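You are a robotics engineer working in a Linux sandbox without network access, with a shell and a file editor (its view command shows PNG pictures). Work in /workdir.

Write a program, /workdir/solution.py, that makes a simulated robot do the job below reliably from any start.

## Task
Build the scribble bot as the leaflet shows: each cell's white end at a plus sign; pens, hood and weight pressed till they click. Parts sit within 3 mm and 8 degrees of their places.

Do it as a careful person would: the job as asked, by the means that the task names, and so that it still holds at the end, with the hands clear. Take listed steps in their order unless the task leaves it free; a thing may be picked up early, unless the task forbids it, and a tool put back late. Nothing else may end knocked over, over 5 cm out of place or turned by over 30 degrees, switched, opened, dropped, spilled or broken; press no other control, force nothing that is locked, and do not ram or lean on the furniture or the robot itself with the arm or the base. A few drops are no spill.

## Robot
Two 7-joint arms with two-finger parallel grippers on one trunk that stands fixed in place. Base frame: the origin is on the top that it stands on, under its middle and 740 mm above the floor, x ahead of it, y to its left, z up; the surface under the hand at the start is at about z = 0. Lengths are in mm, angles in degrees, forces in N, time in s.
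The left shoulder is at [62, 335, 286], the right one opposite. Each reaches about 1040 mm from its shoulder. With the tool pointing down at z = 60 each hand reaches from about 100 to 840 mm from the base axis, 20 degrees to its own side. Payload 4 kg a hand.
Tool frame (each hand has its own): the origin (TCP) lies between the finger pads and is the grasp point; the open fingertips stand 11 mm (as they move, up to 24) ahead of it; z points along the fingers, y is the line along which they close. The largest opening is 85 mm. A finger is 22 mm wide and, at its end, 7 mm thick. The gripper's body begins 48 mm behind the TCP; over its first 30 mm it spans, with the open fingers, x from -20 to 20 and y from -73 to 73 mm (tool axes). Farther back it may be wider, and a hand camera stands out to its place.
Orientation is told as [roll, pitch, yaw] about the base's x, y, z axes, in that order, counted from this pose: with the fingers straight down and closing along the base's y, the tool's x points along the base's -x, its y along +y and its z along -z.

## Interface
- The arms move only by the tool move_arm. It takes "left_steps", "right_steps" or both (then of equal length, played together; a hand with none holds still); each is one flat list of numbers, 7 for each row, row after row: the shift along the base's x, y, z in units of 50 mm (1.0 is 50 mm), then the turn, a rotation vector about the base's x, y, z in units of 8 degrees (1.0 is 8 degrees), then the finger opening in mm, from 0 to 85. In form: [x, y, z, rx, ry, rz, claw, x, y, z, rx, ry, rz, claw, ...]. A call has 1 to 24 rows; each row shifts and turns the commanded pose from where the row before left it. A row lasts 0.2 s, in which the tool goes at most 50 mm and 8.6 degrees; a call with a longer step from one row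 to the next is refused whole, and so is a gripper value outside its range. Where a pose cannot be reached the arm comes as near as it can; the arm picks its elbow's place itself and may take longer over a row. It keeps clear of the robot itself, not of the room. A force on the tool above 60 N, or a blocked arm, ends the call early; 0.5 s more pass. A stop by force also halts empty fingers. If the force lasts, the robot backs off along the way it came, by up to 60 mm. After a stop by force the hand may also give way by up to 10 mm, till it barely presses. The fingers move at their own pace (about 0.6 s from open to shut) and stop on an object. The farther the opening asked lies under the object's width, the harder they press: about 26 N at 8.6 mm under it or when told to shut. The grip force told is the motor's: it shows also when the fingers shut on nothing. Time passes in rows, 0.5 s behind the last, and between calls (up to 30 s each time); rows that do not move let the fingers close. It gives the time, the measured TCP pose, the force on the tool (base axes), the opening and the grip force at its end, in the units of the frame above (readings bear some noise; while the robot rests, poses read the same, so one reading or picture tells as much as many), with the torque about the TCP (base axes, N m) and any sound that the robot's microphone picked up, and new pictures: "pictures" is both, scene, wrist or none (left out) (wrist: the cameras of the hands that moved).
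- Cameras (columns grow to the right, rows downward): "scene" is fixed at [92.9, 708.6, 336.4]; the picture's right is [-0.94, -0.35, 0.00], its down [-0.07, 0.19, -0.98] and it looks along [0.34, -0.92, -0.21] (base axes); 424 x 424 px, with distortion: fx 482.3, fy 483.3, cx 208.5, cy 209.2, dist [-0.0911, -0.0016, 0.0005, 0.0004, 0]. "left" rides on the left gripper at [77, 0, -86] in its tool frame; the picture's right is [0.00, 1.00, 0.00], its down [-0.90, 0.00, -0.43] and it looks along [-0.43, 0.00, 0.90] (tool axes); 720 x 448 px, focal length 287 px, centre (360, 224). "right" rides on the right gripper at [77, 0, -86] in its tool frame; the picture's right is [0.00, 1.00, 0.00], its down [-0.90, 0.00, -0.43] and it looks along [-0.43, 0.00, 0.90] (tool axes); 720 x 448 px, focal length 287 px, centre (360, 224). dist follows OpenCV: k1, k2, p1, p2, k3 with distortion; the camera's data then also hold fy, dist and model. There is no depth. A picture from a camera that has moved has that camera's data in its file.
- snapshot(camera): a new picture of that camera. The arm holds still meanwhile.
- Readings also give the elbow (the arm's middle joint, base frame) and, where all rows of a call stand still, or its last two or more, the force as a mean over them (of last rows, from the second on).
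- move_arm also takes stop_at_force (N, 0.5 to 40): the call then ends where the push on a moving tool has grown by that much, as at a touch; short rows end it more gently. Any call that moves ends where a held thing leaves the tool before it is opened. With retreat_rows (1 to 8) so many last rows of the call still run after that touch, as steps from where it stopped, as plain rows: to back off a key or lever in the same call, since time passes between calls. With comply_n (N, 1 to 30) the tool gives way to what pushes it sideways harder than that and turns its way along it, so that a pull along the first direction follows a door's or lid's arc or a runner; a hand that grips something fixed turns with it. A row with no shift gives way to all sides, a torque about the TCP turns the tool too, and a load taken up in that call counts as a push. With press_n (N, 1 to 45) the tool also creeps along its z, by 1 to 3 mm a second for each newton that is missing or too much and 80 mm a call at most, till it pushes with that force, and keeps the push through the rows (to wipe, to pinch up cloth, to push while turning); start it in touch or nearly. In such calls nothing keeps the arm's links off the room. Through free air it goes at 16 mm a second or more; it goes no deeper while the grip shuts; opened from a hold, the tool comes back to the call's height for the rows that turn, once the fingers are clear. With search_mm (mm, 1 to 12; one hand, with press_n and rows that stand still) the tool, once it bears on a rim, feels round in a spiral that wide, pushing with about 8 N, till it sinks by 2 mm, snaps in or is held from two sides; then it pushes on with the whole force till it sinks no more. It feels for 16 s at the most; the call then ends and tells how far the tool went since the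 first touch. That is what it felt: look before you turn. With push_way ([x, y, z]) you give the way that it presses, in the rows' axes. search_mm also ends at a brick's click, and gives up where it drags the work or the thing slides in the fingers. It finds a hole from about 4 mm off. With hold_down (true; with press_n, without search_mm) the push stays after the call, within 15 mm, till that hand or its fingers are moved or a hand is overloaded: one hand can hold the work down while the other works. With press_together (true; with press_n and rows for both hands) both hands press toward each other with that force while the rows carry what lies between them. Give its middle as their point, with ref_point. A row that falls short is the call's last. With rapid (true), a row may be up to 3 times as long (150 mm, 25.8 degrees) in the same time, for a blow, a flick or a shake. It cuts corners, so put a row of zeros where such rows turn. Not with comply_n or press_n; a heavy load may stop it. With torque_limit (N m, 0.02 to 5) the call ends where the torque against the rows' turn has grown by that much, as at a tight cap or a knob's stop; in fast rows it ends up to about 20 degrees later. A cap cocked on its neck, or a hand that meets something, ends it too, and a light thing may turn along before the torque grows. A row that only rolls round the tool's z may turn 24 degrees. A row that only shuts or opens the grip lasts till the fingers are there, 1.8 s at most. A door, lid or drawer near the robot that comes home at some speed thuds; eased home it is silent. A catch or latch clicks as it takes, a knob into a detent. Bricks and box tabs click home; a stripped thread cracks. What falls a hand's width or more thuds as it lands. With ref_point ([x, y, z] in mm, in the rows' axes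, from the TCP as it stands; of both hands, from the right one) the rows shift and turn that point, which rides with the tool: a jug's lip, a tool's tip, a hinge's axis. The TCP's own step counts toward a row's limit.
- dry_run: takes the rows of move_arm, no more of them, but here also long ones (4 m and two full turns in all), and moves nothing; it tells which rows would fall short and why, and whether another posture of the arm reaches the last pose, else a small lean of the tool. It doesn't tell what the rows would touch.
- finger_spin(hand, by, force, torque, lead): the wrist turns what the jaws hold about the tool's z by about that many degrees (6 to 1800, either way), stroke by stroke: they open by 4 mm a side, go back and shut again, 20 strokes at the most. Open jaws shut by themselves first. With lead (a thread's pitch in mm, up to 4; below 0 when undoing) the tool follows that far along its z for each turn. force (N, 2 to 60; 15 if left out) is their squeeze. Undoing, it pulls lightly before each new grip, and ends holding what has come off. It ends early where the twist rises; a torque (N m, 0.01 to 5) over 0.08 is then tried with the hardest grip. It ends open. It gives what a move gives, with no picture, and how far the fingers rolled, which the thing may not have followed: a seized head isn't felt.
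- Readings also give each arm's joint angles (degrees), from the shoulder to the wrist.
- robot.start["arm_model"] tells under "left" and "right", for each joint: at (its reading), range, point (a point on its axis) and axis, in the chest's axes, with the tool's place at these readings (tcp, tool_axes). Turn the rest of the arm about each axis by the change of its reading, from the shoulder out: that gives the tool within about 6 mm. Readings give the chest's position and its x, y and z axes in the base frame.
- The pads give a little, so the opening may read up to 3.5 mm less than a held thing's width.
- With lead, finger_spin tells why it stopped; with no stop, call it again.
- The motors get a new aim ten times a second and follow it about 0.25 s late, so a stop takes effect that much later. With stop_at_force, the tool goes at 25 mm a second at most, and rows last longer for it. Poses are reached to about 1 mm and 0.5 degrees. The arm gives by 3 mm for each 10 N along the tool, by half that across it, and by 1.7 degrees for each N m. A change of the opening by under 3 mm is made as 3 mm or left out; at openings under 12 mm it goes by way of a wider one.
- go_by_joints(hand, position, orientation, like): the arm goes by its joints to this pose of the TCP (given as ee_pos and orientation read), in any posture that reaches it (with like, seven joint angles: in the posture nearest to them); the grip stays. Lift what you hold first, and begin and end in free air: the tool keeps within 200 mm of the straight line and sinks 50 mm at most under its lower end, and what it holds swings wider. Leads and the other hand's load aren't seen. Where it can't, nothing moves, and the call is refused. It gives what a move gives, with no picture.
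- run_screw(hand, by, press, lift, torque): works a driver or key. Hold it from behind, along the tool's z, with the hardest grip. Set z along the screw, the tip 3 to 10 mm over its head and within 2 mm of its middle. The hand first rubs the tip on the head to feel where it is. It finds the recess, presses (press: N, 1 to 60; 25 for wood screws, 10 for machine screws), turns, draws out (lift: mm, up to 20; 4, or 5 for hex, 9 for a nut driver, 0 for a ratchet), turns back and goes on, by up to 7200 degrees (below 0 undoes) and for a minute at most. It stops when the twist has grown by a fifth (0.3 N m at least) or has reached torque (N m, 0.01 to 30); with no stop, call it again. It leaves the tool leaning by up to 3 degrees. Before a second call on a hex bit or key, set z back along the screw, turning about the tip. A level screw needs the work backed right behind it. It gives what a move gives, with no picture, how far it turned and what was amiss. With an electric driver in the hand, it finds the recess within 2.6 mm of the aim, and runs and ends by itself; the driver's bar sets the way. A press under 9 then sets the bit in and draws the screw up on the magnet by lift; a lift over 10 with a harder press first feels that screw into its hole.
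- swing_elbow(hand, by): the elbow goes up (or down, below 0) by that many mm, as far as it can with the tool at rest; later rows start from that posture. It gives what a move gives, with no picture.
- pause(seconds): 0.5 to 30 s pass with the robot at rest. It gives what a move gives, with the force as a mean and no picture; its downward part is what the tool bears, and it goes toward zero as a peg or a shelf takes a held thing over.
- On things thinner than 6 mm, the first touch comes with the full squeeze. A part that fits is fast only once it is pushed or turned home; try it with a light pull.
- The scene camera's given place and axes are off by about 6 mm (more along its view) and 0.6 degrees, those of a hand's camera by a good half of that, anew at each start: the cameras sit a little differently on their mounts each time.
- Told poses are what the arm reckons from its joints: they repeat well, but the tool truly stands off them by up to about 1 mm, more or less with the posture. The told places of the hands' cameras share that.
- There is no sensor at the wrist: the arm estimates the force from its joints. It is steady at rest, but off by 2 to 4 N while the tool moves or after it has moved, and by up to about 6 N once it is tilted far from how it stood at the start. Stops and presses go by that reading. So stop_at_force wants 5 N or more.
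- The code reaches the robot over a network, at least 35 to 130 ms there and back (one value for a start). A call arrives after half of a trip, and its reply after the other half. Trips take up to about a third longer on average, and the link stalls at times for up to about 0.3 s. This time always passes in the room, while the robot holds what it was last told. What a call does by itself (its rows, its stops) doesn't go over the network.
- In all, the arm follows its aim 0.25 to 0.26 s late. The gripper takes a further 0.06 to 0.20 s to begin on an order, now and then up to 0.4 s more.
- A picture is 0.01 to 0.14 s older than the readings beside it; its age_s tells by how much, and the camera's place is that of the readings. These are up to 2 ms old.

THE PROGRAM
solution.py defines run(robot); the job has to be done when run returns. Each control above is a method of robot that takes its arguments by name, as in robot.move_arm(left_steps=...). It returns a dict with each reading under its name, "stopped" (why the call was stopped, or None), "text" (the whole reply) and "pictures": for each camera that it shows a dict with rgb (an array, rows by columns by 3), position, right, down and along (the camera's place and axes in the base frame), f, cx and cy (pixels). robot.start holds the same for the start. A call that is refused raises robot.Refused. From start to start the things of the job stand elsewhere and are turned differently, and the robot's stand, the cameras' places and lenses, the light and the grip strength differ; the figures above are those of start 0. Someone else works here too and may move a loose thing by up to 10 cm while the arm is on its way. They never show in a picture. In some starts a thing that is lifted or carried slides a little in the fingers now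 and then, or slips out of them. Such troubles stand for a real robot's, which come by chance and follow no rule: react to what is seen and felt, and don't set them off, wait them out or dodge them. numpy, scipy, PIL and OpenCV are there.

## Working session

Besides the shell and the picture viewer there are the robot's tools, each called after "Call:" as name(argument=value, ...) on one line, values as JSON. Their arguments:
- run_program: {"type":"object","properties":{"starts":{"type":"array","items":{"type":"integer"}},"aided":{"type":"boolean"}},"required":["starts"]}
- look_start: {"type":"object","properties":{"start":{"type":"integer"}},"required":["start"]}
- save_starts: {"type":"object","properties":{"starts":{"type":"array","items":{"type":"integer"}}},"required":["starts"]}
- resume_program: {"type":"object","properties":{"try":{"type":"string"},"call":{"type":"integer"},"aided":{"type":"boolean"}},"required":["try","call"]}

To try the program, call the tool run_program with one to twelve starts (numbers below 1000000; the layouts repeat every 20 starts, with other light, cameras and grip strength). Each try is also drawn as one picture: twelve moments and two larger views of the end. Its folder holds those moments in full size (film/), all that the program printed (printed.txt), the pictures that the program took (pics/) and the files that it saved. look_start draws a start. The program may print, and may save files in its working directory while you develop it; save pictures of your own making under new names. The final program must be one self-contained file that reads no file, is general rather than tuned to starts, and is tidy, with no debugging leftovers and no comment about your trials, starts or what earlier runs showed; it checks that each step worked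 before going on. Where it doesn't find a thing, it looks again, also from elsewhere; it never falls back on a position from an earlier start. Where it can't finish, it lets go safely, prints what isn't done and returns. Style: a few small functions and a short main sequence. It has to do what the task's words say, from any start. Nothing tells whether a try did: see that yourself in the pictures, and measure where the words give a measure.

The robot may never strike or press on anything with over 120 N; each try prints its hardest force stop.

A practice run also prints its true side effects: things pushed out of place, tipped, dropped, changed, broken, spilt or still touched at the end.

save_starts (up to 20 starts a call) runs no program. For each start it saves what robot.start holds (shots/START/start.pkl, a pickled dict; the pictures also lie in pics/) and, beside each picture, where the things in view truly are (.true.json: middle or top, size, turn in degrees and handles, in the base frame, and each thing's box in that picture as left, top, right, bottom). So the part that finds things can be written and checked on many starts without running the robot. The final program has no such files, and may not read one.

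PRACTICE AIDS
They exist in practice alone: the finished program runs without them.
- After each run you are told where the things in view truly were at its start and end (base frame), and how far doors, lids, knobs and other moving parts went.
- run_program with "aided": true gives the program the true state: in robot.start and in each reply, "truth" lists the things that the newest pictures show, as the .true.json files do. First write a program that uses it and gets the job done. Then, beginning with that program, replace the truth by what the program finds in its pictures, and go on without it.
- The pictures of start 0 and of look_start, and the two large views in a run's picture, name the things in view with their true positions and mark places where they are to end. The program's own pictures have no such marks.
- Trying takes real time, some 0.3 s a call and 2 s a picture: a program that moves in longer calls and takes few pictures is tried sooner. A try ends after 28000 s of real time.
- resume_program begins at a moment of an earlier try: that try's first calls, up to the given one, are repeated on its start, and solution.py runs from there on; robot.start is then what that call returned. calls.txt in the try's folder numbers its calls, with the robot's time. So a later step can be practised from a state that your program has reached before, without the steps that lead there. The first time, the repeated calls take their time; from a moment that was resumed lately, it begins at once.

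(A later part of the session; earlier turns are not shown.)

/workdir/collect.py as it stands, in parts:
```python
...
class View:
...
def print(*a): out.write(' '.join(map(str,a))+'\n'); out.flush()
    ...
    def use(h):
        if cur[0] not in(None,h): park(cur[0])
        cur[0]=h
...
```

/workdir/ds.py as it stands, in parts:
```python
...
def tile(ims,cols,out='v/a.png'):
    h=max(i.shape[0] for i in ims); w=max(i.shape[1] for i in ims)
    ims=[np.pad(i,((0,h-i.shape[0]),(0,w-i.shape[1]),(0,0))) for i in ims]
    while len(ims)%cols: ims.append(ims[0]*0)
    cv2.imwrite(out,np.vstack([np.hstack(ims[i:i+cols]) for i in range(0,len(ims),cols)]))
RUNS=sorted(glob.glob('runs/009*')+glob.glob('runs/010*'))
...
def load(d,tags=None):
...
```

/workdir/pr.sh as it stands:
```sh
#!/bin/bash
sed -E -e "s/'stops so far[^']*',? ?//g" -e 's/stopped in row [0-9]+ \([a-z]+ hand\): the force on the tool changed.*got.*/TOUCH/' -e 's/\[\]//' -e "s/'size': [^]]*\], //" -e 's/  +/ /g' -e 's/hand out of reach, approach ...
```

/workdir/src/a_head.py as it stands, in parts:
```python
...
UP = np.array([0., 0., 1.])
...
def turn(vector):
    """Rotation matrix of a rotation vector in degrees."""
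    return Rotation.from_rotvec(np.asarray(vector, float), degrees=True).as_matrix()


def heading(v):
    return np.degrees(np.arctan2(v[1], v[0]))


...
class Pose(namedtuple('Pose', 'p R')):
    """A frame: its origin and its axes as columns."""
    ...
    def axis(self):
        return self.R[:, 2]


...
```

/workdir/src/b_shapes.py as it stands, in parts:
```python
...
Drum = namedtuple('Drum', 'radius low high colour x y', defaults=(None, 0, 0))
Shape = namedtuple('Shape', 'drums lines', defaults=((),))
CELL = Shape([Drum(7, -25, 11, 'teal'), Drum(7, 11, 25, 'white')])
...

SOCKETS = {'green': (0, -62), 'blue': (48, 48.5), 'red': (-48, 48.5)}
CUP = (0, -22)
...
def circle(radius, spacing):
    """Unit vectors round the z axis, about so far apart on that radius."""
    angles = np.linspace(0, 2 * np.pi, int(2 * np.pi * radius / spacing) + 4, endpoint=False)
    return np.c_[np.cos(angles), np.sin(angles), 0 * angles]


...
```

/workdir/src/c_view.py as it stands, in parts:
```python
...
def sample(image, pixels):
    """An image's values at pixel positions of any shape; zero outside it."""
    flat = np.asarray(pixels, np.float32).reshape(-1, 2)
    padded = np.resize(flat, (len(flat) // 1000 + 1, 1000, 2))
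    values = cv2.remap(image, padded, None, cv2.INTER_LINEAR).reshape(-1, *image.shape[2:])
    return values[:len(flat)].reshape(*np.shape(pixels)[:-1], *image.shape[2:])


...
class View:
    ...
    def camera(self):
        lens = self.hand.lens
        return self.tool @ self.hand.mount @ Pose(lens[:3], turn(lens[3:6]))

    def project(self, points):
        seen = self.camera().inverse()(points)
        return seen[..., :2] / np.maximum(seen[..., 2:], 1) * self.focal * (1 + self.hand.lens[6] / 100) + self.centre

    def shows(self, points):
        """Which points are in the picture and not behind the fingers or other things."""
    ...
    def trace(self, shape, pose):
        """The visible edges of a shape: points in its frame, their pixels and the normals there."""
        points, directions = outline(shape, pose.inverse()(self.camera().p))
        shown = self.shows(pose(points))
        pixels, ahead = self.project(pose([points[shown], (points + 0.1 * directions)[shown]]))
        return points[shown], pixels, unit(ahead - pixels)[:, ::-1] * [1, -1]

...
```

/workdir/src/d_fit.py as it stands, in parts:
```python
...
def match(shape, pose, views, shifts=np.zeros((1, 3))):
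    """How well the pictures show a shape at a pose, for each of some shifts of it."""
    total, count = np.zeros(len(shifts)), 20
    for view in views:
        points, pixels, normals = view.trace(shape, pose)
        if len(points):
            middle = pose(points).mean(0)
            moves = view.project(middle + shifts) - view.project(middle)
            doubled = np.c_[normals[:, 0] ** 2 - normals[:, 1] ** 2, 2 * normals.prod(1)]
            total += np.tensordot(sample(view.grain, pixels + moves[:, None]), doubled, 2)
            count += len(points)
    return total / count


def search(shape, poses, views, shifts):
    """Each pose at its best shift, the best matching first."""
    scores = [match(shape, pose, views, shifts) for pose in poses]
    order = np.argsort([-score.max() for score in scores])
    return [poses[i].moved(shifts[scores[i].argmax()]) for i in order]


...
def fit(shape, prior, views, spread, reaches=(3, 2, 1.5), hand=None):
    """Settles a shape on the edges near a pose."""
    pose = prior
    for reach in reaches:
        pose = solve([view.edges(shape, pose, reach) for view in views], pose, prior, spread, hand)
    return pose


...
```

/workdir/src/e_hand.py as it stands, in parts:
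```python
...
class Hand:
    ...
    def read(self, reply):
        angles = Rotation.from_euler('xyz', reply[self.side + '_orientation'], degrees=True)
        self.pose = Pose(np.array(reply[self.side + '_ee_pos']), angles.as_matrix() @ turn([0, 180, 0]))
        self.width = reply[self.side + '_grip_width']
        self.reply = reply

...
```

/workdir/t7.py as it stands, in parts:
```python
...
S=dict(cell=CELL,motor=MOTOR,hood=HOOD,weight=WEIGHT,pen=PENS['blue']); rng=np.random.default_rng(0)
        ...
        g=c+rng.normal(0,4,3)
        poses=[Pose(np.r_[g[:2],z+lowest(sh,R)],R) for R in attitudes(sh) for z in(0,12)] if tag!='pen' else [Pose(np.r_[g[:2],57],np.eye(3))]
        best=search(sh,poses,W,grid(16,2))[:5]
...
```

View /workdir/v/a.png

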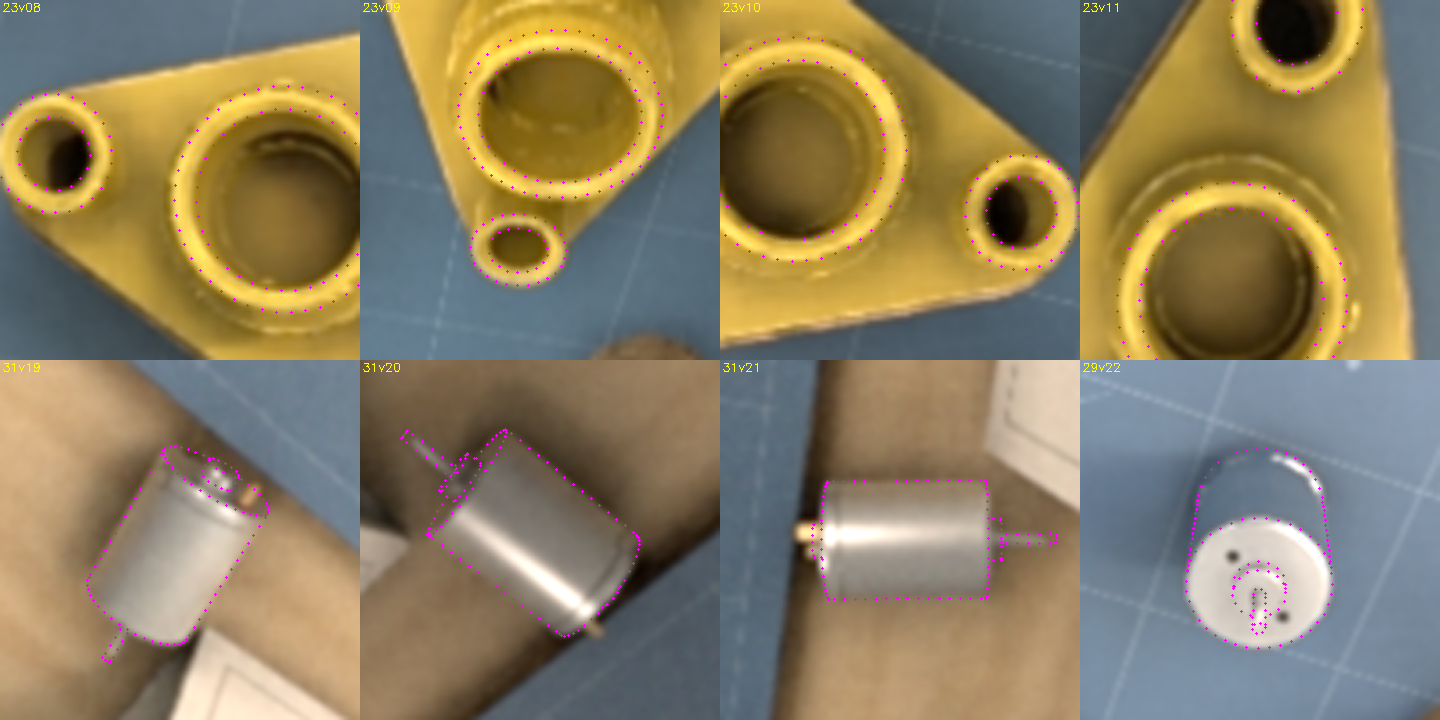

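```bash
cd /workdir && cat > t8.py <<'E'
from ds import *
R=pickle.load(open('res7.pkl','rb')); S=dict(cell=CELL,motor=MOTOR,hood=HOOD,weight=WEIGHT,pen=PENS['blue'])
D={k:[] for k in S}
for d in RUNS:
    if d[-2:] in('23',): continue
    V,H,T=load(d,list(S))
    for dd,i,tag,P in R:
        if dd==d:
            P=Pose(*P)
            if tag in('motor','pen') and abs(P.axis[2])>.9: P=Pose(np.r_[P.p[:2],12],np.eye(3))
            elif tag=='motor': continue
            D[tag].append((V[i:i+3],P))
def scan(tag,rs,zs,x=0,occl=None):
    M=np.zeros((len(rs),len(zs)))
    for a,r in enumerate(rs):
        for b,z in enumerate(zs):
            for W,P in D[tag]:
                for v in W: v.screens=[(occl,P)] if occl else []
                sh=Shape([Drum(r,z,z,None,x)]); n=sum(len(v.trace(sh,P)[0]) for v in W)
                M[a,b]+=match(sh,P,W)[0]*(n+20)/max(n,1)/len(D[tag])
    a,b=np.unravel_index(M.argmax(),M.shape); print(tag,'r',rs[a],'z',zs[b],round(M.max(),2),M[a])
A=np.arange
scan('motor',A(13,15,.25),A(38,47,.5))
scan('motor',A(13,15,.25),A(-1,10,.5),occl=Shape([Drum(12.9,0,41)]))
scan('motor',A(3,6,.25),A(41,49,.5))
scan('motor',A(.75,2,.25),A(54,60,.5))
scan('hood',A(19.5,21,.25),A(15,18,.25))
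scan('hood',A(5,6.5,.25),A(15,18,.25))
scan('weight',A(6,8,.25),A(5,7,.25),-9)
scan('weight',A(6,8,.25),A(5,7,.25),9)
scan('pen',A(5.5,8,.25),A(87,92,.5))
scan('pen',A(7,9,.25),A(55,66,.5),occl=Shape([Drum(6.5,55,90)]))
scan('cell',A(6,8,.25),A(9,13,.25),occl=Shape([Drum(6,-24,24)]))
scan('cell',A(6,8,.25),A(22,26,.25),occl=Shape([Drum(6,-22,22)]))
scan('cell',A(6,8,.25),A(-27,-22,.25),occl=Shape([Drum(6,-22,22)]))
E
python3 t8.py
```

```text
motor r 13.75 z 43.0 0.86 [0.39 0.44 0.5  0.56 0.63 0.7  0.76 0.81 0.84 0.86 0.86 0.85 0.82 0.78 0.73 0.68 0.62 0.57]
motor r 14.0 z 6.5 0.43 [0.37 0.37 0.36 0.36 0.36 0.36 0.36 0.36 0.37 0.38 0.39 0.4  0.42 0.43 0.43 0.43 0.43 0.42 0.41 0.39 0.37 0.36]
motor r 5.5 z 44.5 0.26 [0.06 0.1  0.14 0.18 0.21 0.23 0.25 0.26 0.26 0.25 0.24 0.22 0.21 0.19 0.17 0.16]
motor r 1.25 z 54.0 0.03 [0.03 0.03 0.03 0.02 0.01 0.01 0.02 0.02 0.01 0.01 0.01 0.01]
hood r 20.25 z 16.25 0.69 [0.63 0.65 0.66 0.68 0.68 0.69 0.69 0.68 0.67 0.65 0.63 0.61]
hood r 5.5 z 16.75 0.78 [0.69 0.72 0.74 0.76 0.77 0.78 0.78 0.78 0.78 0.77 0.76 0.74]
weight r 6.5 z 6.25 0.66 [0.59 0.61 0.63 0.64 0.65 0.66 0.66 0.65]
weight r 7.25 z 6.25 0.68 [0.63 0.65 0.66 0.67 0.68 0.68 0.68 0.67]
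pen r 6.5 z 89.5 0.64 [0.41 0.48 0.54 0.6  0.63 0.64 0.64 0.61 0.57 0.51]
pen r 8.0 z 60.5 0.8 [0.49 0.52 0.55 0.58 0.61 0.65 0.69 0.73 0.76 0.78 0.8  0.8  0.8  0.78 0.75 0.72 0.68 0.64 0.6  0.56 0.53 0.5 ]
cell r 6.0 z 10.75 0.56 [0.1  0.2  0.3  0.38 0.46 0.52 0.55 0.56 0.55 0.51 0.45 0.36 0.28 0.18 0.09 0.01]
cell r 6.0 z 25.0 0.41 [-0.07 -0.06 -0.04 -0.01  0.03  0.08  0.14  0.21  0.27  0.32  0.36  0.4   0.41  0.41  0.4   0.38]
cell r 6.0 z -24.0 0.3 [0.09 0.1  0.1  0.12 0.13 0.16 0.19 0.22 0.25 0.27 0.29 0.3  0.3  0.29 0.26 0.22 0.18 0.13 0.08 0.04]
```

```bash
cd /workdir && python3 - <<'E'
s=open('src/b_shapes.py').read()
a=s.index('CELL = '); b=s.index('SOCKETS = ')
s=s[:a]+'''CELL = Shape([Drum(7, -24.7, 11, 'teal'), Drum(7, 11, 24.7, 'white')])
MOTOR = Shape([Drum(13.8, -18.7, 18.7, 'steel'), Drum(5, 18.7, 20.7), Drum(1.1, 20.7, 33.2), Drum(4, -24.3, -18.7)])
HOOD = Shape([Drum(20.3, -16.5, 16.5, 'black'), Drum(5.5, 16.5, 16.5), Drum(18.3, -16.5, -16.5)])
WEIGHT = Shape([Drum(6.7, -6, 6, 'orange', -9), Drum(7.4, -6, 6, 'brass', 9), Drum(4.2, -6, 2), Drum(1.5, -6, -6, x=-9)])
PENS = {colour: Shape([Drum(6, -33, 12), Drum(8, 12, 15.7), Drum(6.6, 15.7, 44.7, colour), Drum(1, -45, -33)])
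        for colour in ('green', 'blue', 'red')}

'''+s[b:]
open('src/b_shapes.py','w').write(s)
E
sed -i 's/for R in attitudes(sh) for z/for R in attitudes(sh,(0,25,90) if tag=="motor" else (0,25,90,180,270)) for z/' t7.py; python3 t7.py | grep motor
cat > t9.py <<'E'
from ds import *
import matplotlib; matplotlib.use('Agg'); import matplotlib.pyplot as plt
R=pickle.load(open('res7.pkl','rb')); S=dict(cell=CELL,motor=MOTOR,hood=HOOD,weight=WEIGHT)
C={}; rng=np.random.default_rng(0)
def feat(c): l=np.log(c+4); return np.stack([l[...,0]-l[...,1],l[...,2]-l[...,1],l.mean(-1)],-1)
for d in RUNS+['runs/008_start7','runs/008_start15','runs/007_start11']:
    V,H,T=load(d); B=np.array([t for t in T if 'deck' in t['name']][0]['centre'])*[1,1,0]+[0,7,0]; ref={}
    for v in V:
        X=B+rng.uniform([-145,-315,12],[145,315,12],(2000,3)); X=X[v.shows(X)]
        if len(X)<50: continue
        F=feat(sample(v.rgb,v.project(X))); F=F[F[:,0]<F[:,1]]; m=np.median(F,0); ref.setdefault(v.hand.side,[]).append(m)
        def add(k,X):
            X=np.array(X,float).reshape(-1,3); X=X[v.shows(X)]
            if len(X): C.setdefault(k,[]).append(feat(sample(v.rgb,v.project(X)))-m)
        C.setdefault('board',[]).append(F[:10]-m)
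        add('table',B+rng.uniform([-220,-400,0],[-170,400,0],(4,3)))
        if v.tag=='cal': add('deck',B+[[25,25,62],[-25,30,62],[0,30,62]]); add('plus',B+[[16,50.3,62.5],[-16,14.1,62.5]])
        if v.tag in('survey','pen'):
            for k,y in dict(green=155,blue=210,red=265).items(): add(k,B+[55,y,95])
            add('rack',B+[[55,182,55],[55,238,55]]); add('ring',B+[[50+17,-165,22]]) ; add('label',B+[-127,-50,12])
        for dd,i,tag,P in R:
            if dd==d and tag in S and (v.tag==tag or v.tag=='survey'):
                P=Pose(*P)
                for dr in S[tag].drums:
                    if dr.colour and np.linalg.norm(v.camera().p-P.p)<420: add(dr.colour,P([dr.x+(6 if tag in('motor','hood') else 0),0,dr.high if abs(P.axis[2])>.8 else (dr.low+dr.high)/2]))
    for s in ref: print(d[-2:],s,np.median(ref[s],0),np.std(ref[s],0))
fig,ax=plt.subplots(1,2,figsize=(15,8))
col=dict(board='steelblue',table='tan',deck='gold',plus='pink',green='lime',blue='b',red='r',rack='saddlebrown',ring='peru',teal='teal',white='violet',steel='gray',black='k',orange='darkorange',brass='olive',label='yellow')
for k in col:
    F=np.vstack(C[k]); ax[0].scatter(F[:,0],F[:,1],s=5,c=col[k],label=k); ax[1].scatter(F[:,0],F[:,2],s=5,c=col[k]); print(k,len(F),np.median(F,0),(np.percentile(F,90,0)-np.percentile(F,10,0))/2.56)
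ax[0].legend(); plt.tight_layout(); plt.savefig('v/a.png',dpi=85)
E
python3 t9.py
```

```text
25 motor [ 0.1 -0.1 -4.2] tilt 0.2 hd 154 [-68.0] [0.55 0.34 0.32 0.26 0.28] 0.5s
23 motor [ 0.1  0.7 -7.5] tilt 0.2 hd -159 [121.0] [0.54 0.3  0.29 0.34 0.35] 0.5s
29 motor [ 0.3  0.2 -3.8] tilt 0.0 hd 41 [-34.0] [0.58 0.39 0.31 0.3  0.3 ] 0.5s
30 motor [ 0.3  0.2 -4.7] tilt 0.4 hd -159 [76.0] [0.49 0.3  0.23 0.27 0.34] 0.6s
31 motor [-4.5 -0.6  0.4] tilt 89.1 hd 11 [101.0] [0.39 0.29 0.19 0.25 0.18] 0.5s
33 motor [ 0.7 -0.5 -4.6] tilt 0.7 hd 154 [-42.0] [0.48 0.27 0.24 0.3  0.25] 0.5s
34 motor [-0.2 -0.2 -5. ] tilt 0.5 hd 134 [62.0] [0.51 0.27 0.26 0.26 0.31] 0.5s
36 motor [ 1.1 -0.9 -4.6] tilt 0.5 hd 110 [77.0] [0.5  0.29 0.29 0.33 0.23] 0.5s
37 motor [-0.1 -0.  -5. ] tilt 0.5 hd 103 [42.0] [0.54 0.26 0.29 0.28 0.31] 0.5sTraceback (most recent call last):
  File "/workdir/t9.py", line 2, in <module>
    import matplotlib; matplotlib.use('Agg'); import matplotlib.pyplot as plt
    ^^^^^^^^^^^^^^^^^
ModuleNotFoundError: No module named 'matplotlib'
```

```bash
cd /workdir && python3 - <<'E'
s=open('t9.py').read()
s=s.replace("import matplotlib; matplotlib.use('Agg'); import matplotlib.pyplot as plt","from PIL import ImageColor")
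s=s.replace("fig,ax=plt.subplots(1,2,figsize=(15,8))","im=np.full((700,1400,3),255,'u1')\nfor g in range(-2,4):\n    for o in(0,700): cv2.line(im,(o+200+g*150,0),(o+200+g*150,700),(220,220,220)); cv2.line(im,(0,250+g*150),(1400,250+g*150),(220,220,220))")
s=s.replace("b',red='r'","blue',red='red'").replace("black='k'","black='black'")
s=s.replace("ax[0].scatter(F[:,0],F[:,1],s=5,c=col[k],label=k); ax[1].scatter(F[:,0],F[:,2],s=5,c=col[k]);","[(cv2.circle(im,(int(200+f[0]*150),int(250-f[1]*150)),1,ImageColor.getrgb(col[k])[::-1],-1),cv2.circle(im,(int(900+f[0]*150),int(400-f[2]*150)),1,ImageColor.getrgb(col[k])[::-1],-1)) for f in F];")
s=s.replace("ax[0].legend(); plt.tight_layout(); plt.savefig('v/a.png',dpi=85)","cv2.imwrite('v/a.png',im)")
open('t9.py','w').write(s)
E
python3 t9.py
```

```text
25 left [-0.23  0.12  4.11] [0.02 0.01 0.07]
25 right [-0.11  0.06  4.13] [0.03 0.01 0.06]
23 left [-0.17  0.1   4.36] [0.02 0.01 0.09]
23 right [-0.22  0.13  4.3 ] [0.02 0.01 0.08]
29 left [-0.18  0.16  4.41] [0.02 0.01 0.07]
29 right [-0.16  0.15  4.43] [0.02 0.01 0.06]
30 left [-0.18  0.15  4.4 ] [0.02 0.01 0.08]
30 right [-0.15  0.14  4.25] [0.02 0.01 0.08]
31 left [-0.2   0.14  4.37] [0.02 0.01 0.12]
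31 right [-0.17  0.13  4.1 ] [0.02 0.01 0.09]
33 left [-0.18  0.13  4.22] [0.02 0.01 0.13]
33 right [-0.12  0.09  3.93] [0.02 0.01 0.08]
34 left [-0.23  0.17  4.21] [0.02 0.01 0.08]
34 right [-0.16  0.14  4.26] [0.02 0.01 0.07]
36 left [-0.17  0.14  4.46] [0.01 0.01 0.08]
36 right [-0.14  0.11  4.24] [0.02 0.01 0.1 ]
37 left [-0.13  0.13  4.16] [0.02 0.01 0.08]
37 right [-0.15  0.12  4.62] [0.03 0.01 0.09]
t7 left [-0.2   0.15  4.41] [0.03 0.02 0.09]
t7 right [-0.21  0.16  4.19] [0.02 0.01 0.12]
15 left [-0.17  0.14  4.42] [0.02 0.01 0.11]
15 right [-0.15  0.13  4.31] [0.01 0.01 0.04]
11 left [-0.26  0.23  4.26] [0.02 0.01 0.09]
11 right [-0.19  0.18  4.2 ] [0.02 0.01 0.08]
board 3840 [ 0. -0. -0.] [0.04 0.02 0.19]
table 411 [ 0.39 -0.47  0.53] [0.03 0.03 0.2 ]
deck 288 [ 0.44 -1.16  0.38] [0.04 0.12 0.13]
plus 192 [ 1.23 -0.62 -0.21] [0.3  0.19 0.18]
green 79 [-0.4  -0.72  0.01] [0.07 0.05 0.21]
blue 66 [-0.13  0.35  0.1 ] [0.08 0.05 0.2 ]
red 57 [ 1.18 -0.26  0.02] [0.13 0.03 0.19]
rack 154 [ 0.48 -0.58  0.23] [0.23 0.04 0.12]
ring 57 [ 0.5 -0.6 -0.4] [0.04 0.09 0.27]
teal 152 [-0.43 -0.22  0.07] [0.15 0.02 0.2 ]
white 152 [ 0.27 -0.27  0.78] [0.02 0.02 0.15]
steel 62 [ 0.22 -0.21  0.35] [0.02 0.02 0.23]
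black 55 [ 0.25 -0.2  -0.69] [0.02 0.02 0.29]
orange 54 [ 0.84 -0.84  0.22] [0.2  0.17 0.19]
brass 53 [ 0.39 -0.62  0.3 ] [0.05 0.05 0.33]
label 67 [ 0.21 -0.22  0.45] [0.07 0.09 0.34]
```

View /workdir/v/a.png

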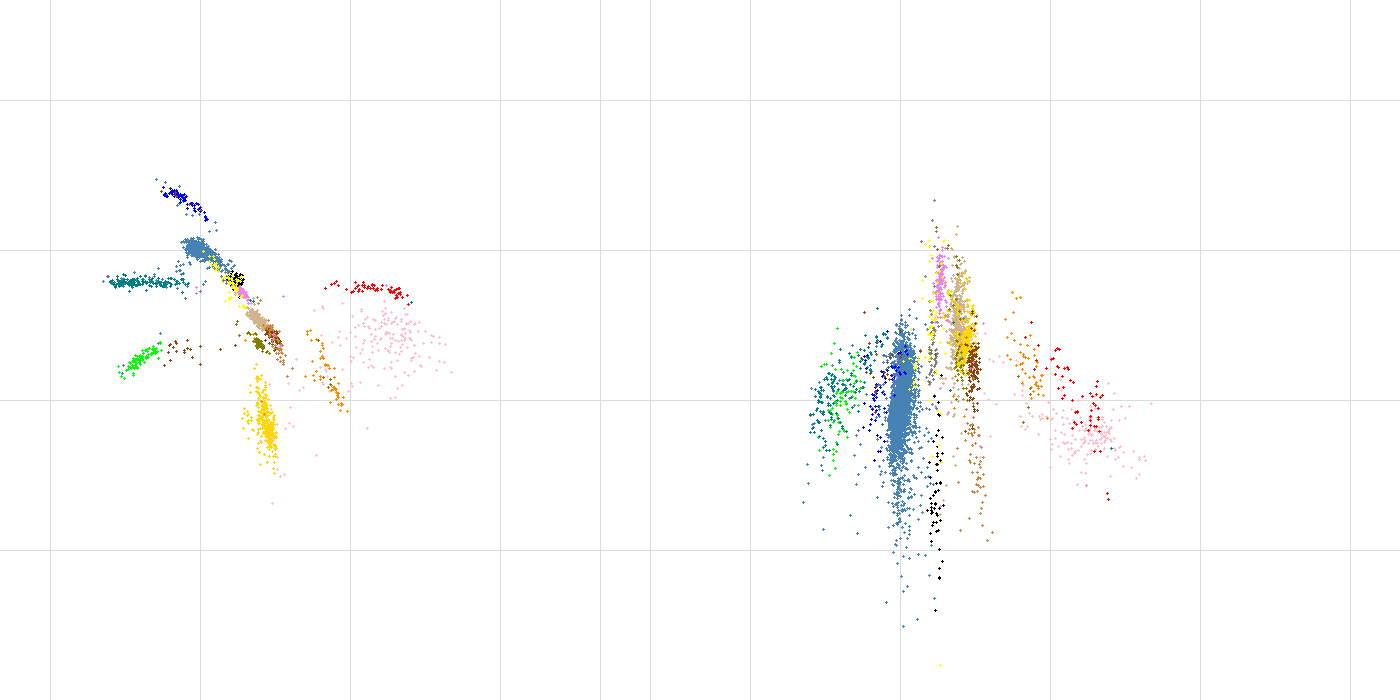

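```bash
cd /workdir
grep -n -E "press_n|stop_at_force|search" runs/005_start0/solution.py runs/006_start0/solution.py | cut -c1-230; ./pr.sh runs/005_start0 170 | grep -n -E "TOUCH|snap|pop|press" | head -40;  ./pr.sh runs/006_start0 170 | grep -n -E "TOUCH|snap|pop|press" | head
```

```text
runs/005_start0/solution.py:47:    A.go([p[0],p[1],p[2]+20],rot(0,0,yaw)); A.go(p,rot(0,0,yaw),stop_at_force=10)
runs/005_start0/solution.py:51:    A.rel([0,0,-dz],step=5,stop_at_force=f)
runs/005_start0/solution.py:58:    down(L,40,8); L.shot('cell_b'); L.rel(n=3,press_n=12); L.rel(g=19); L.rel([0,0,70]); L.rel(g=85); L.shot('cell_c'); truth(L,'cell',B)
runs/005_start0/solution.py:68:    down(Rr,40,8); Rr.shot('motor_b'); Rr.rel(n=5,press_n=12); Rr.rel(g=45); Rr.rel([0,0,70]); Rr.shot('motor_c'); truth(Rr,'shaker')
runs/005_start0/solution.py:73:    for f in (8,12,16,20,25): Rr.rel(n=4,press_n=f,tag=f'press {f}')
runs/005_start0/solution.py:81:        for f in (8,12,16,20,25): L.rel(n=4,press_n=f,tag=f'press {f}')
runs/005_start0/solution.py:89:    for f in (8,12,16,20): Rr.rel(n=4,press_n=f,tag=f'press {f}')
runs/006_start0/solution.py:49:    L.go(p+[0,0,60],rot(0,0,150),g=30); L.shot('w0'); L.go(p+[0,0,10],rot(0,0,150)); L.go(p,rot(0,0,150),stop_at_force=10); L.shot('w1'); L.rel(g=0); L.shot('w2')
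runs/006_start0/solution.py:55:        L.rel([0,0,-14],step=3,stop_at_force=5); L.rel(n=3,press_n=6); L.rel([0,0,14]); truth(L,'weight'); truth(L,'shaker')
runs/006_start0/solution.py:56:    L.go(B+[0,-31,150],R); L.rel([0,0,-20],step=3,stop_at_force=5)
runs/006_start0/solution.py:57:    for f in (6,9,12,16,20): L.rel(n=4,press_n=f,tag=f'press {f}')
10:l t=15.4 rel [ 0. 0. -40.] at [346.7 -17.5 87.9] [0.0, -0.1, -90.1] F [1.4 0.5 1.2] w 14.0 gf 26.6 TOUCH
20:l t=28.7 want [261. 22. 38.] at [262.4 20.7 92.1] [-0.1, -0.1, 50.9] F [0.7 0. 1.2] w 22.4 gf 0.6 TOUCH
38:r t=56.3 rel [ 0. 0. -40.] at [330.2 -72. 111.1] [0.1, 0.0, -90.0] F [-0.2 -0.6 3.6] w 27.6 gf 26.0 TOUCH
51:r t=74.6 rel [ 0. 0. -65.] at [331. -72.5 115.1] [0.2, 0.1, -90.0] F [0.4 1.7 0.7] w 40.8 gf 25.4 TOUCH
52:r t=76.1 press 8 at [330.8 -72.2 109.3] [0.2, 0.1, -89.9] F [-3.2 2.2 10.5] w 40.8 gf 25.4 
53:r t=77.5 press 12 at [330.9 -72.1 109.2] [0.2, 0.1, -89.9] F [-3.3 2.2 10.6] w 40.8 gf 25.5 
54:r t=78.9 press 16 at [331. -71.9 109.1] [0.2, 0.1, -89.9] F [-4.6 0.9 17.8] w 40.8 gf 25.7 
55:r t=80.3 press 20 at [330.7 -72.1 108. ] [0.1, 0.1, -89.9] F [-4. 0.9 18.1] w 40.8 gf 25.3 ['heard: snap', ]
56:r t=81.7 press 25 at [330.7 -72.1 107.5] [0.2, 0.1, -89.9] F [-5. 0.1 24. ] w 40.8 gf 25.5 
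70:l t=100.1 rel [ 0. 0. -72.] at [ 331.4 -111.1 153.9] [-0.1, 0.4, 89.7] F [ 1.6 -1.3 -0.1] w 13.7 gf 26.0 TOUCH
71:l t=101.6 press 8 at [ 331. -112. 154.2] [-0.1, 0.2, 89.8] F [ 1. -0.3 7.4] w 13.7 gf 25.3 
72:l t=103.0 press 12 at [ 330.8 -112.9 153.9] [-0.3, 0.2, 89.8] F [ 0.4 -0.2 11.6] w 13.7 gf 26.0 
73:l t=104.4 press 16 at [ 330.9 -114.2 153.1] [-0.5, 0.4, 89.8] F [ 0.6 -1.1 15.6] w 13.7 gf 25.3 ['heard: pop', ]
74:l t=105.8 press 20 at [ 331.7 -115.9 151.1] [-0.7, 0.9, 89.8] F [ 2.3 -4. 17.3] w 14.0 gf 25.8 ['heard: snap', ]
75:l t=107.2 press 25 at [ 331.7 -117.9 149.9] [-0.8, 1.2, 89.7] F [ 1. -5.7 23.2] w 14.0 gf 25.6 
88:l t=123.9 rel [ 0. 0. -72.] at [378. -1.2 107.7] [0.0, -0.4, 89.8] F [ 0.4 -0.2 0.2] w 14.0 gf 25.6 TOUCH
89:l t=125.5 press 8 at [378. -1.6 107.5] [-0.1, -0.4, 89.8] F [-0.3 0.3 8. ] w 14.0 gf 25.8 
90:l t=126.8 press 12 at [378. -1.6 107.4] [-0.1, -0.4, 89.8] F [-0.9 1.1 11.8] w 14.0 gf 25.7 
91:l t=128.2 press 16 at [378. -1.7 107.3] [-0.2, -0.4, 89.8] F [-1.7 1.9 15.7] w 14.0 gf 26.0 
92:l t=129.6 press 20 at [378. -1.6 106.4] [-0.1, -0.4, 89.8] F [-3.1 4.7 20.7] w 14.0 gf 25.8 ['heard: snap', ]
93:l t=131.0 press 25 at [378. -1.7 106.1] [-0.3, -0.4, 89.8] F [-3.6 4.4 25.8] w 14.0 gf 26.1 
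106:l t=147.7 rel [ 0. 0. -72.] at [282.2 -0.9 107.2] [-0.1, -0.1, 90.1] F [ 1. -0.4 1.5] w 14.0 gf 25.7 TOUCH
107:l t=149.2 press 8 at [282.6 -1.3 107. ] [-0.2, -0.1, 90.1] F [0.4 1. 7.7] w 14.0 gf 25.7 
108:l t=150.6 press 12 at [282.6 -1.7 107.1] [-0.2, -0.1, 90.1] F [-0.4 2. 12.1] w 14.0 gf 25.9 
109:l t=151.9 press 16 at [282.3 -1.5 106.3] [-0.2, -0.2, 90.1] F [-1.7 2.7 14.4] w 14.0 gf 25.5 ['heard: snap', ]
110:l t=153.3 press 20 at [282.3 -1.6 106.3] [-0.2, -0.1, 90.0] F [-1.6 3.7 18.9] w 14.0 gf 25.9 
111:l t=154.7 press 25 at [282.3 -1.7 106. ] [-0.2, -0.1, 90.0] F [-2.5 5. 24.8] w 14.0 gf 26.0 
125:r t=176.6 rel [ 0. 0. -22.] at [329.4 -80.9 144.1] [-0.2, 0.1, 89.8] F [-0.9 1.7 1.2] w 0.0 gf 20.2 TOUCH
126:r t=178.1 press 8 at [329.5 -80.9 143.8] [-0.3, 0.0, 89.8] F [-1.8 0.6 7.8] w 0.0 gf 16.8 
127:r t=179.5 press 12 at [329.5 -80.9 143.7] [-0.3, -0.2, 89.9] F [-2.7 0.8 12.1] w 0.0 gf 16.1 
128:r t=180.9 press 16 at [329.6 -80.9 143.6] [-0.3, -0.2, 89.9] F [-3.1 0.2 14.8] w 0.0 gf 15.6 
129:r t=182.3 press 20 at [329.6 -80.8 143.6] [-0.4, -0.2, 89.9] F [-2.9 -2.1 19.9] w 0.0 gf 16.6 
14:l t=183.0 rel [ 0. 0. -14.] at [333.2 -80.4 148.2] [0.1, -0.2, -89.8] F [1.4 0.4 1.4] w 14.8 gf 25.6 TOUCH
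20:l t=187.2 rel [ 0. 0. -14.] at [331.7 -80.5 148.4] [0.1, -0.2, -89.8] F [ 0.2 -0.3 0.8] w 14.8 gf 26.1 TOUCH
26:l t=191.8 rel [ 0. 0. -14.] at [331.5 -80.5 148.1] [0.3, 0.1, -90.1] F [0.5 0.2 0.5] w 14.8 gf 26.0 TOUCH
32:l t=196.0 rel [ 0. 0. -14.] at [330.3 -80.1 147.3] [-0.2, -0.1, -90.1] F [ 0.9 -0.7 2.1] w 14.8 gf 26.1 TOUCH
38:l t=200.3 rel [ 0. 0. -14.] at [329.9 -77.9 148. ] [-0.2, -0.1, -90.1] F [ 1.1 -0.3 -0.2] w 14.8 gf 26.0 TOUCH
44:l t=204.5 rel [ 0. 0. -14.] at [329.4 -79.2 148. ] [0.3, 0.1, -89.6] F [ 0.8 -0.1 0.6] w 14.8 gf 25.9 TOUCH
50:l t=209.2 rel [ 0. 0. -14.] at [329.4 -80.4 142.2] [-0.2, -0.1, -90.1] F [ 0.3 -1.5 0.6] w 14.8 gf 25.8 TOUCH
56:l t=213.7 rel [ 0. 0. -20.] at [329.7 -80.6 142.1] [0.3, 0.2, -90.1] F [1.7 0.1 2.2] w 14.8 gf 25.5 TOUCH
57:l t=215.1 press 6 at [329.8 -80.7 141.3] [0.3, 0.3, -90.1] F [1.6 0.7 5.4] w 14.8 gf 25.5 
58:l t=216.5 press 9 at [329.9 -81.2 140.7] [0.3, 0.3, -90.1] F [0.9 1. 8.3] w 14.8 gf 25.8 
```

```bash
cd /workdir && python3 - <<'E'
s=open('src/d_fit.py').read()
old=s[s.index("            middle = pose(points).mean(0)"):s.index("            count += len(points)")]
new='''            slopes = view.project(pose(points) + np.eye(3)[:, None]) - pixels
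            doubled = np.c_[normals[:, 0] ** 2 - normals[:, 1] ** 2, 2 * normals.prod(1)]
            total += np.tensordot(sample(view.grain, pixels + np.tensordot(shifts, slopes, 1)), doubled, 2)
'''
open('src/d_fit.py','w').write(s.replace(old,new))
E
cat > t10.py <<'E'
from ds import *
def loop(c): return list(zip(c,c[1:]+c[:1]))
BOARD=Shape([],loop([(-150,-320,12),(150,-320,12),(150,320,12),(-150,320,12)]))
def rims(shape,spacing=2.5,_r=rims): return _r(shape,spacing)
for d in RUNS:
    V,H,T=load(d,['survey']); B=np.array([t for t in T if 'deck' in t['name']][0]['centre'])*[1,1,0]+[0,7,0]
    P=fit(BOARD,Pose(B+[1,1,0],turn([0,0,.5])),V,(2,2,.5,.1,.1,1),(5,3,2)); L=[t for t in T if 'leaflet' in t['name']][0]
    out=[]
    for run in (110,130,150,170,190):
        LE=Shape([],loop([(0,-210,2),(run,-210,265),(run,210,265),(0,210,2)]))
        sh=np.array([(x,y,0.) for x in range(-15,16,3) for y in range(-120,121,3)])
        Q=search(LE,[Pose(B+[180,0,0],turn(UP*a)) for a in np.arange(-4,4.1,1)],V,sh)[0]; Q=fit(LE,Q,V,(3,3,1,.1,3,1)); out.append((match(LE,Q,V)[0],run,Q))
    m,run,Q=max(out,key=lambda o:o[0])
    print(d[-2:],P.p-B,round(heading(P.R[:,0]),2),match(BOARD,P,V),'| leaflet',round(m,2),run,Q.p-B,Rotation.from_matrix(Q.R).as_rotvec(degrees=True),np.array(L['centre'])-B)
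V,H,T=load(31); B=np.array([330,0,0.]); ims=[]
def ortho(v,c,z,hx,hy,s=3):
    X,Y=np.meshgrid(c[0]+np.arange(-hx,hx,1/s),c[1]+np.arange(-hy,hy,1/s),indexing='ij'); im=sample(v.rgb,v.project(B+np.stack([X,Y,X*0+z],-1)))[...,::-1]
    im=np.clip(im*255/np.percentile(im,99.5),0,255).astype('u1'); im[(X%20<1/s-.01)|(Y%20<1/s-.01)]=(255,0,255); return im
tile([ortho(V[5],(60,210),55,40,110),ortho(V[5],(-60,210),15,40,110),ortho(V[13],(60,-170),25,40,110),ortho(V[4],(-120,10),12,40,110)],2)
E
python3 t10.py
```

```text
25 [-0.02 -0.07 -0.68] 0.04 [0.8] | leaflet 0.82 150 [181.23  18.38   2.22] [ 0.08  0.17 -2.8 ] [277.  13. 133.]
23 [ 0.98  1.63 -2.02] 0.22 [0.76] | leaflet 0.77 130 [176.44  37.15   2.43] [-0.06  2.28 -0.46] [272.  34. 133.]
29 [ 0.4   0.08 -0.41] -0.05 [0.79] | leaflet 0.78 110 [179.93 -11.06   2.82] [-0.1   7.44  2.97] [276.  -5. 133.]
30 [-0.24 -0.55 -0.76] -0.06 [0.76] | leaflet 0.76 110 [178.1   42.43   1.43] [-0.08  6.23  0.94] [274.  45. 133.]
31 [-0.37 -0.36 -0.27] -0.0 [0.78] | leaflet 0.81 150 [180.95  56.27   0.57] [ 0.05 -0.99  2.82] [277.  61. 133.]
33 [ 0.56 -0.38  0.18] -0.07 [0.76] | leaflet 0.76 170 [173.69  -7.62   2.7 ] [ 0.   -1.55  1.08] [269.  -5. 133.]
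34 [-0.48 -0.14 -0.21] -0.01 [0.74] | leaflet 0.75 130 [173.01  -7.56   2.04] [0.1  3.5  0.42] [270.  -6. 133.]
36 [ 0.37 -0.11  0.19] -0.12 [0.78] | leaflet 0.76 170 [180.15  38.22   2.67] [ 0.12 -3.51 -2.97] [275.  33. 133.]
37 [-0.61  0.49  0.23] -0.08 [0.75] | leaflet 0.73 130 [173.17   0.58   1.86] [0.22 3.5  0.01] [270.   0. 133.]
```

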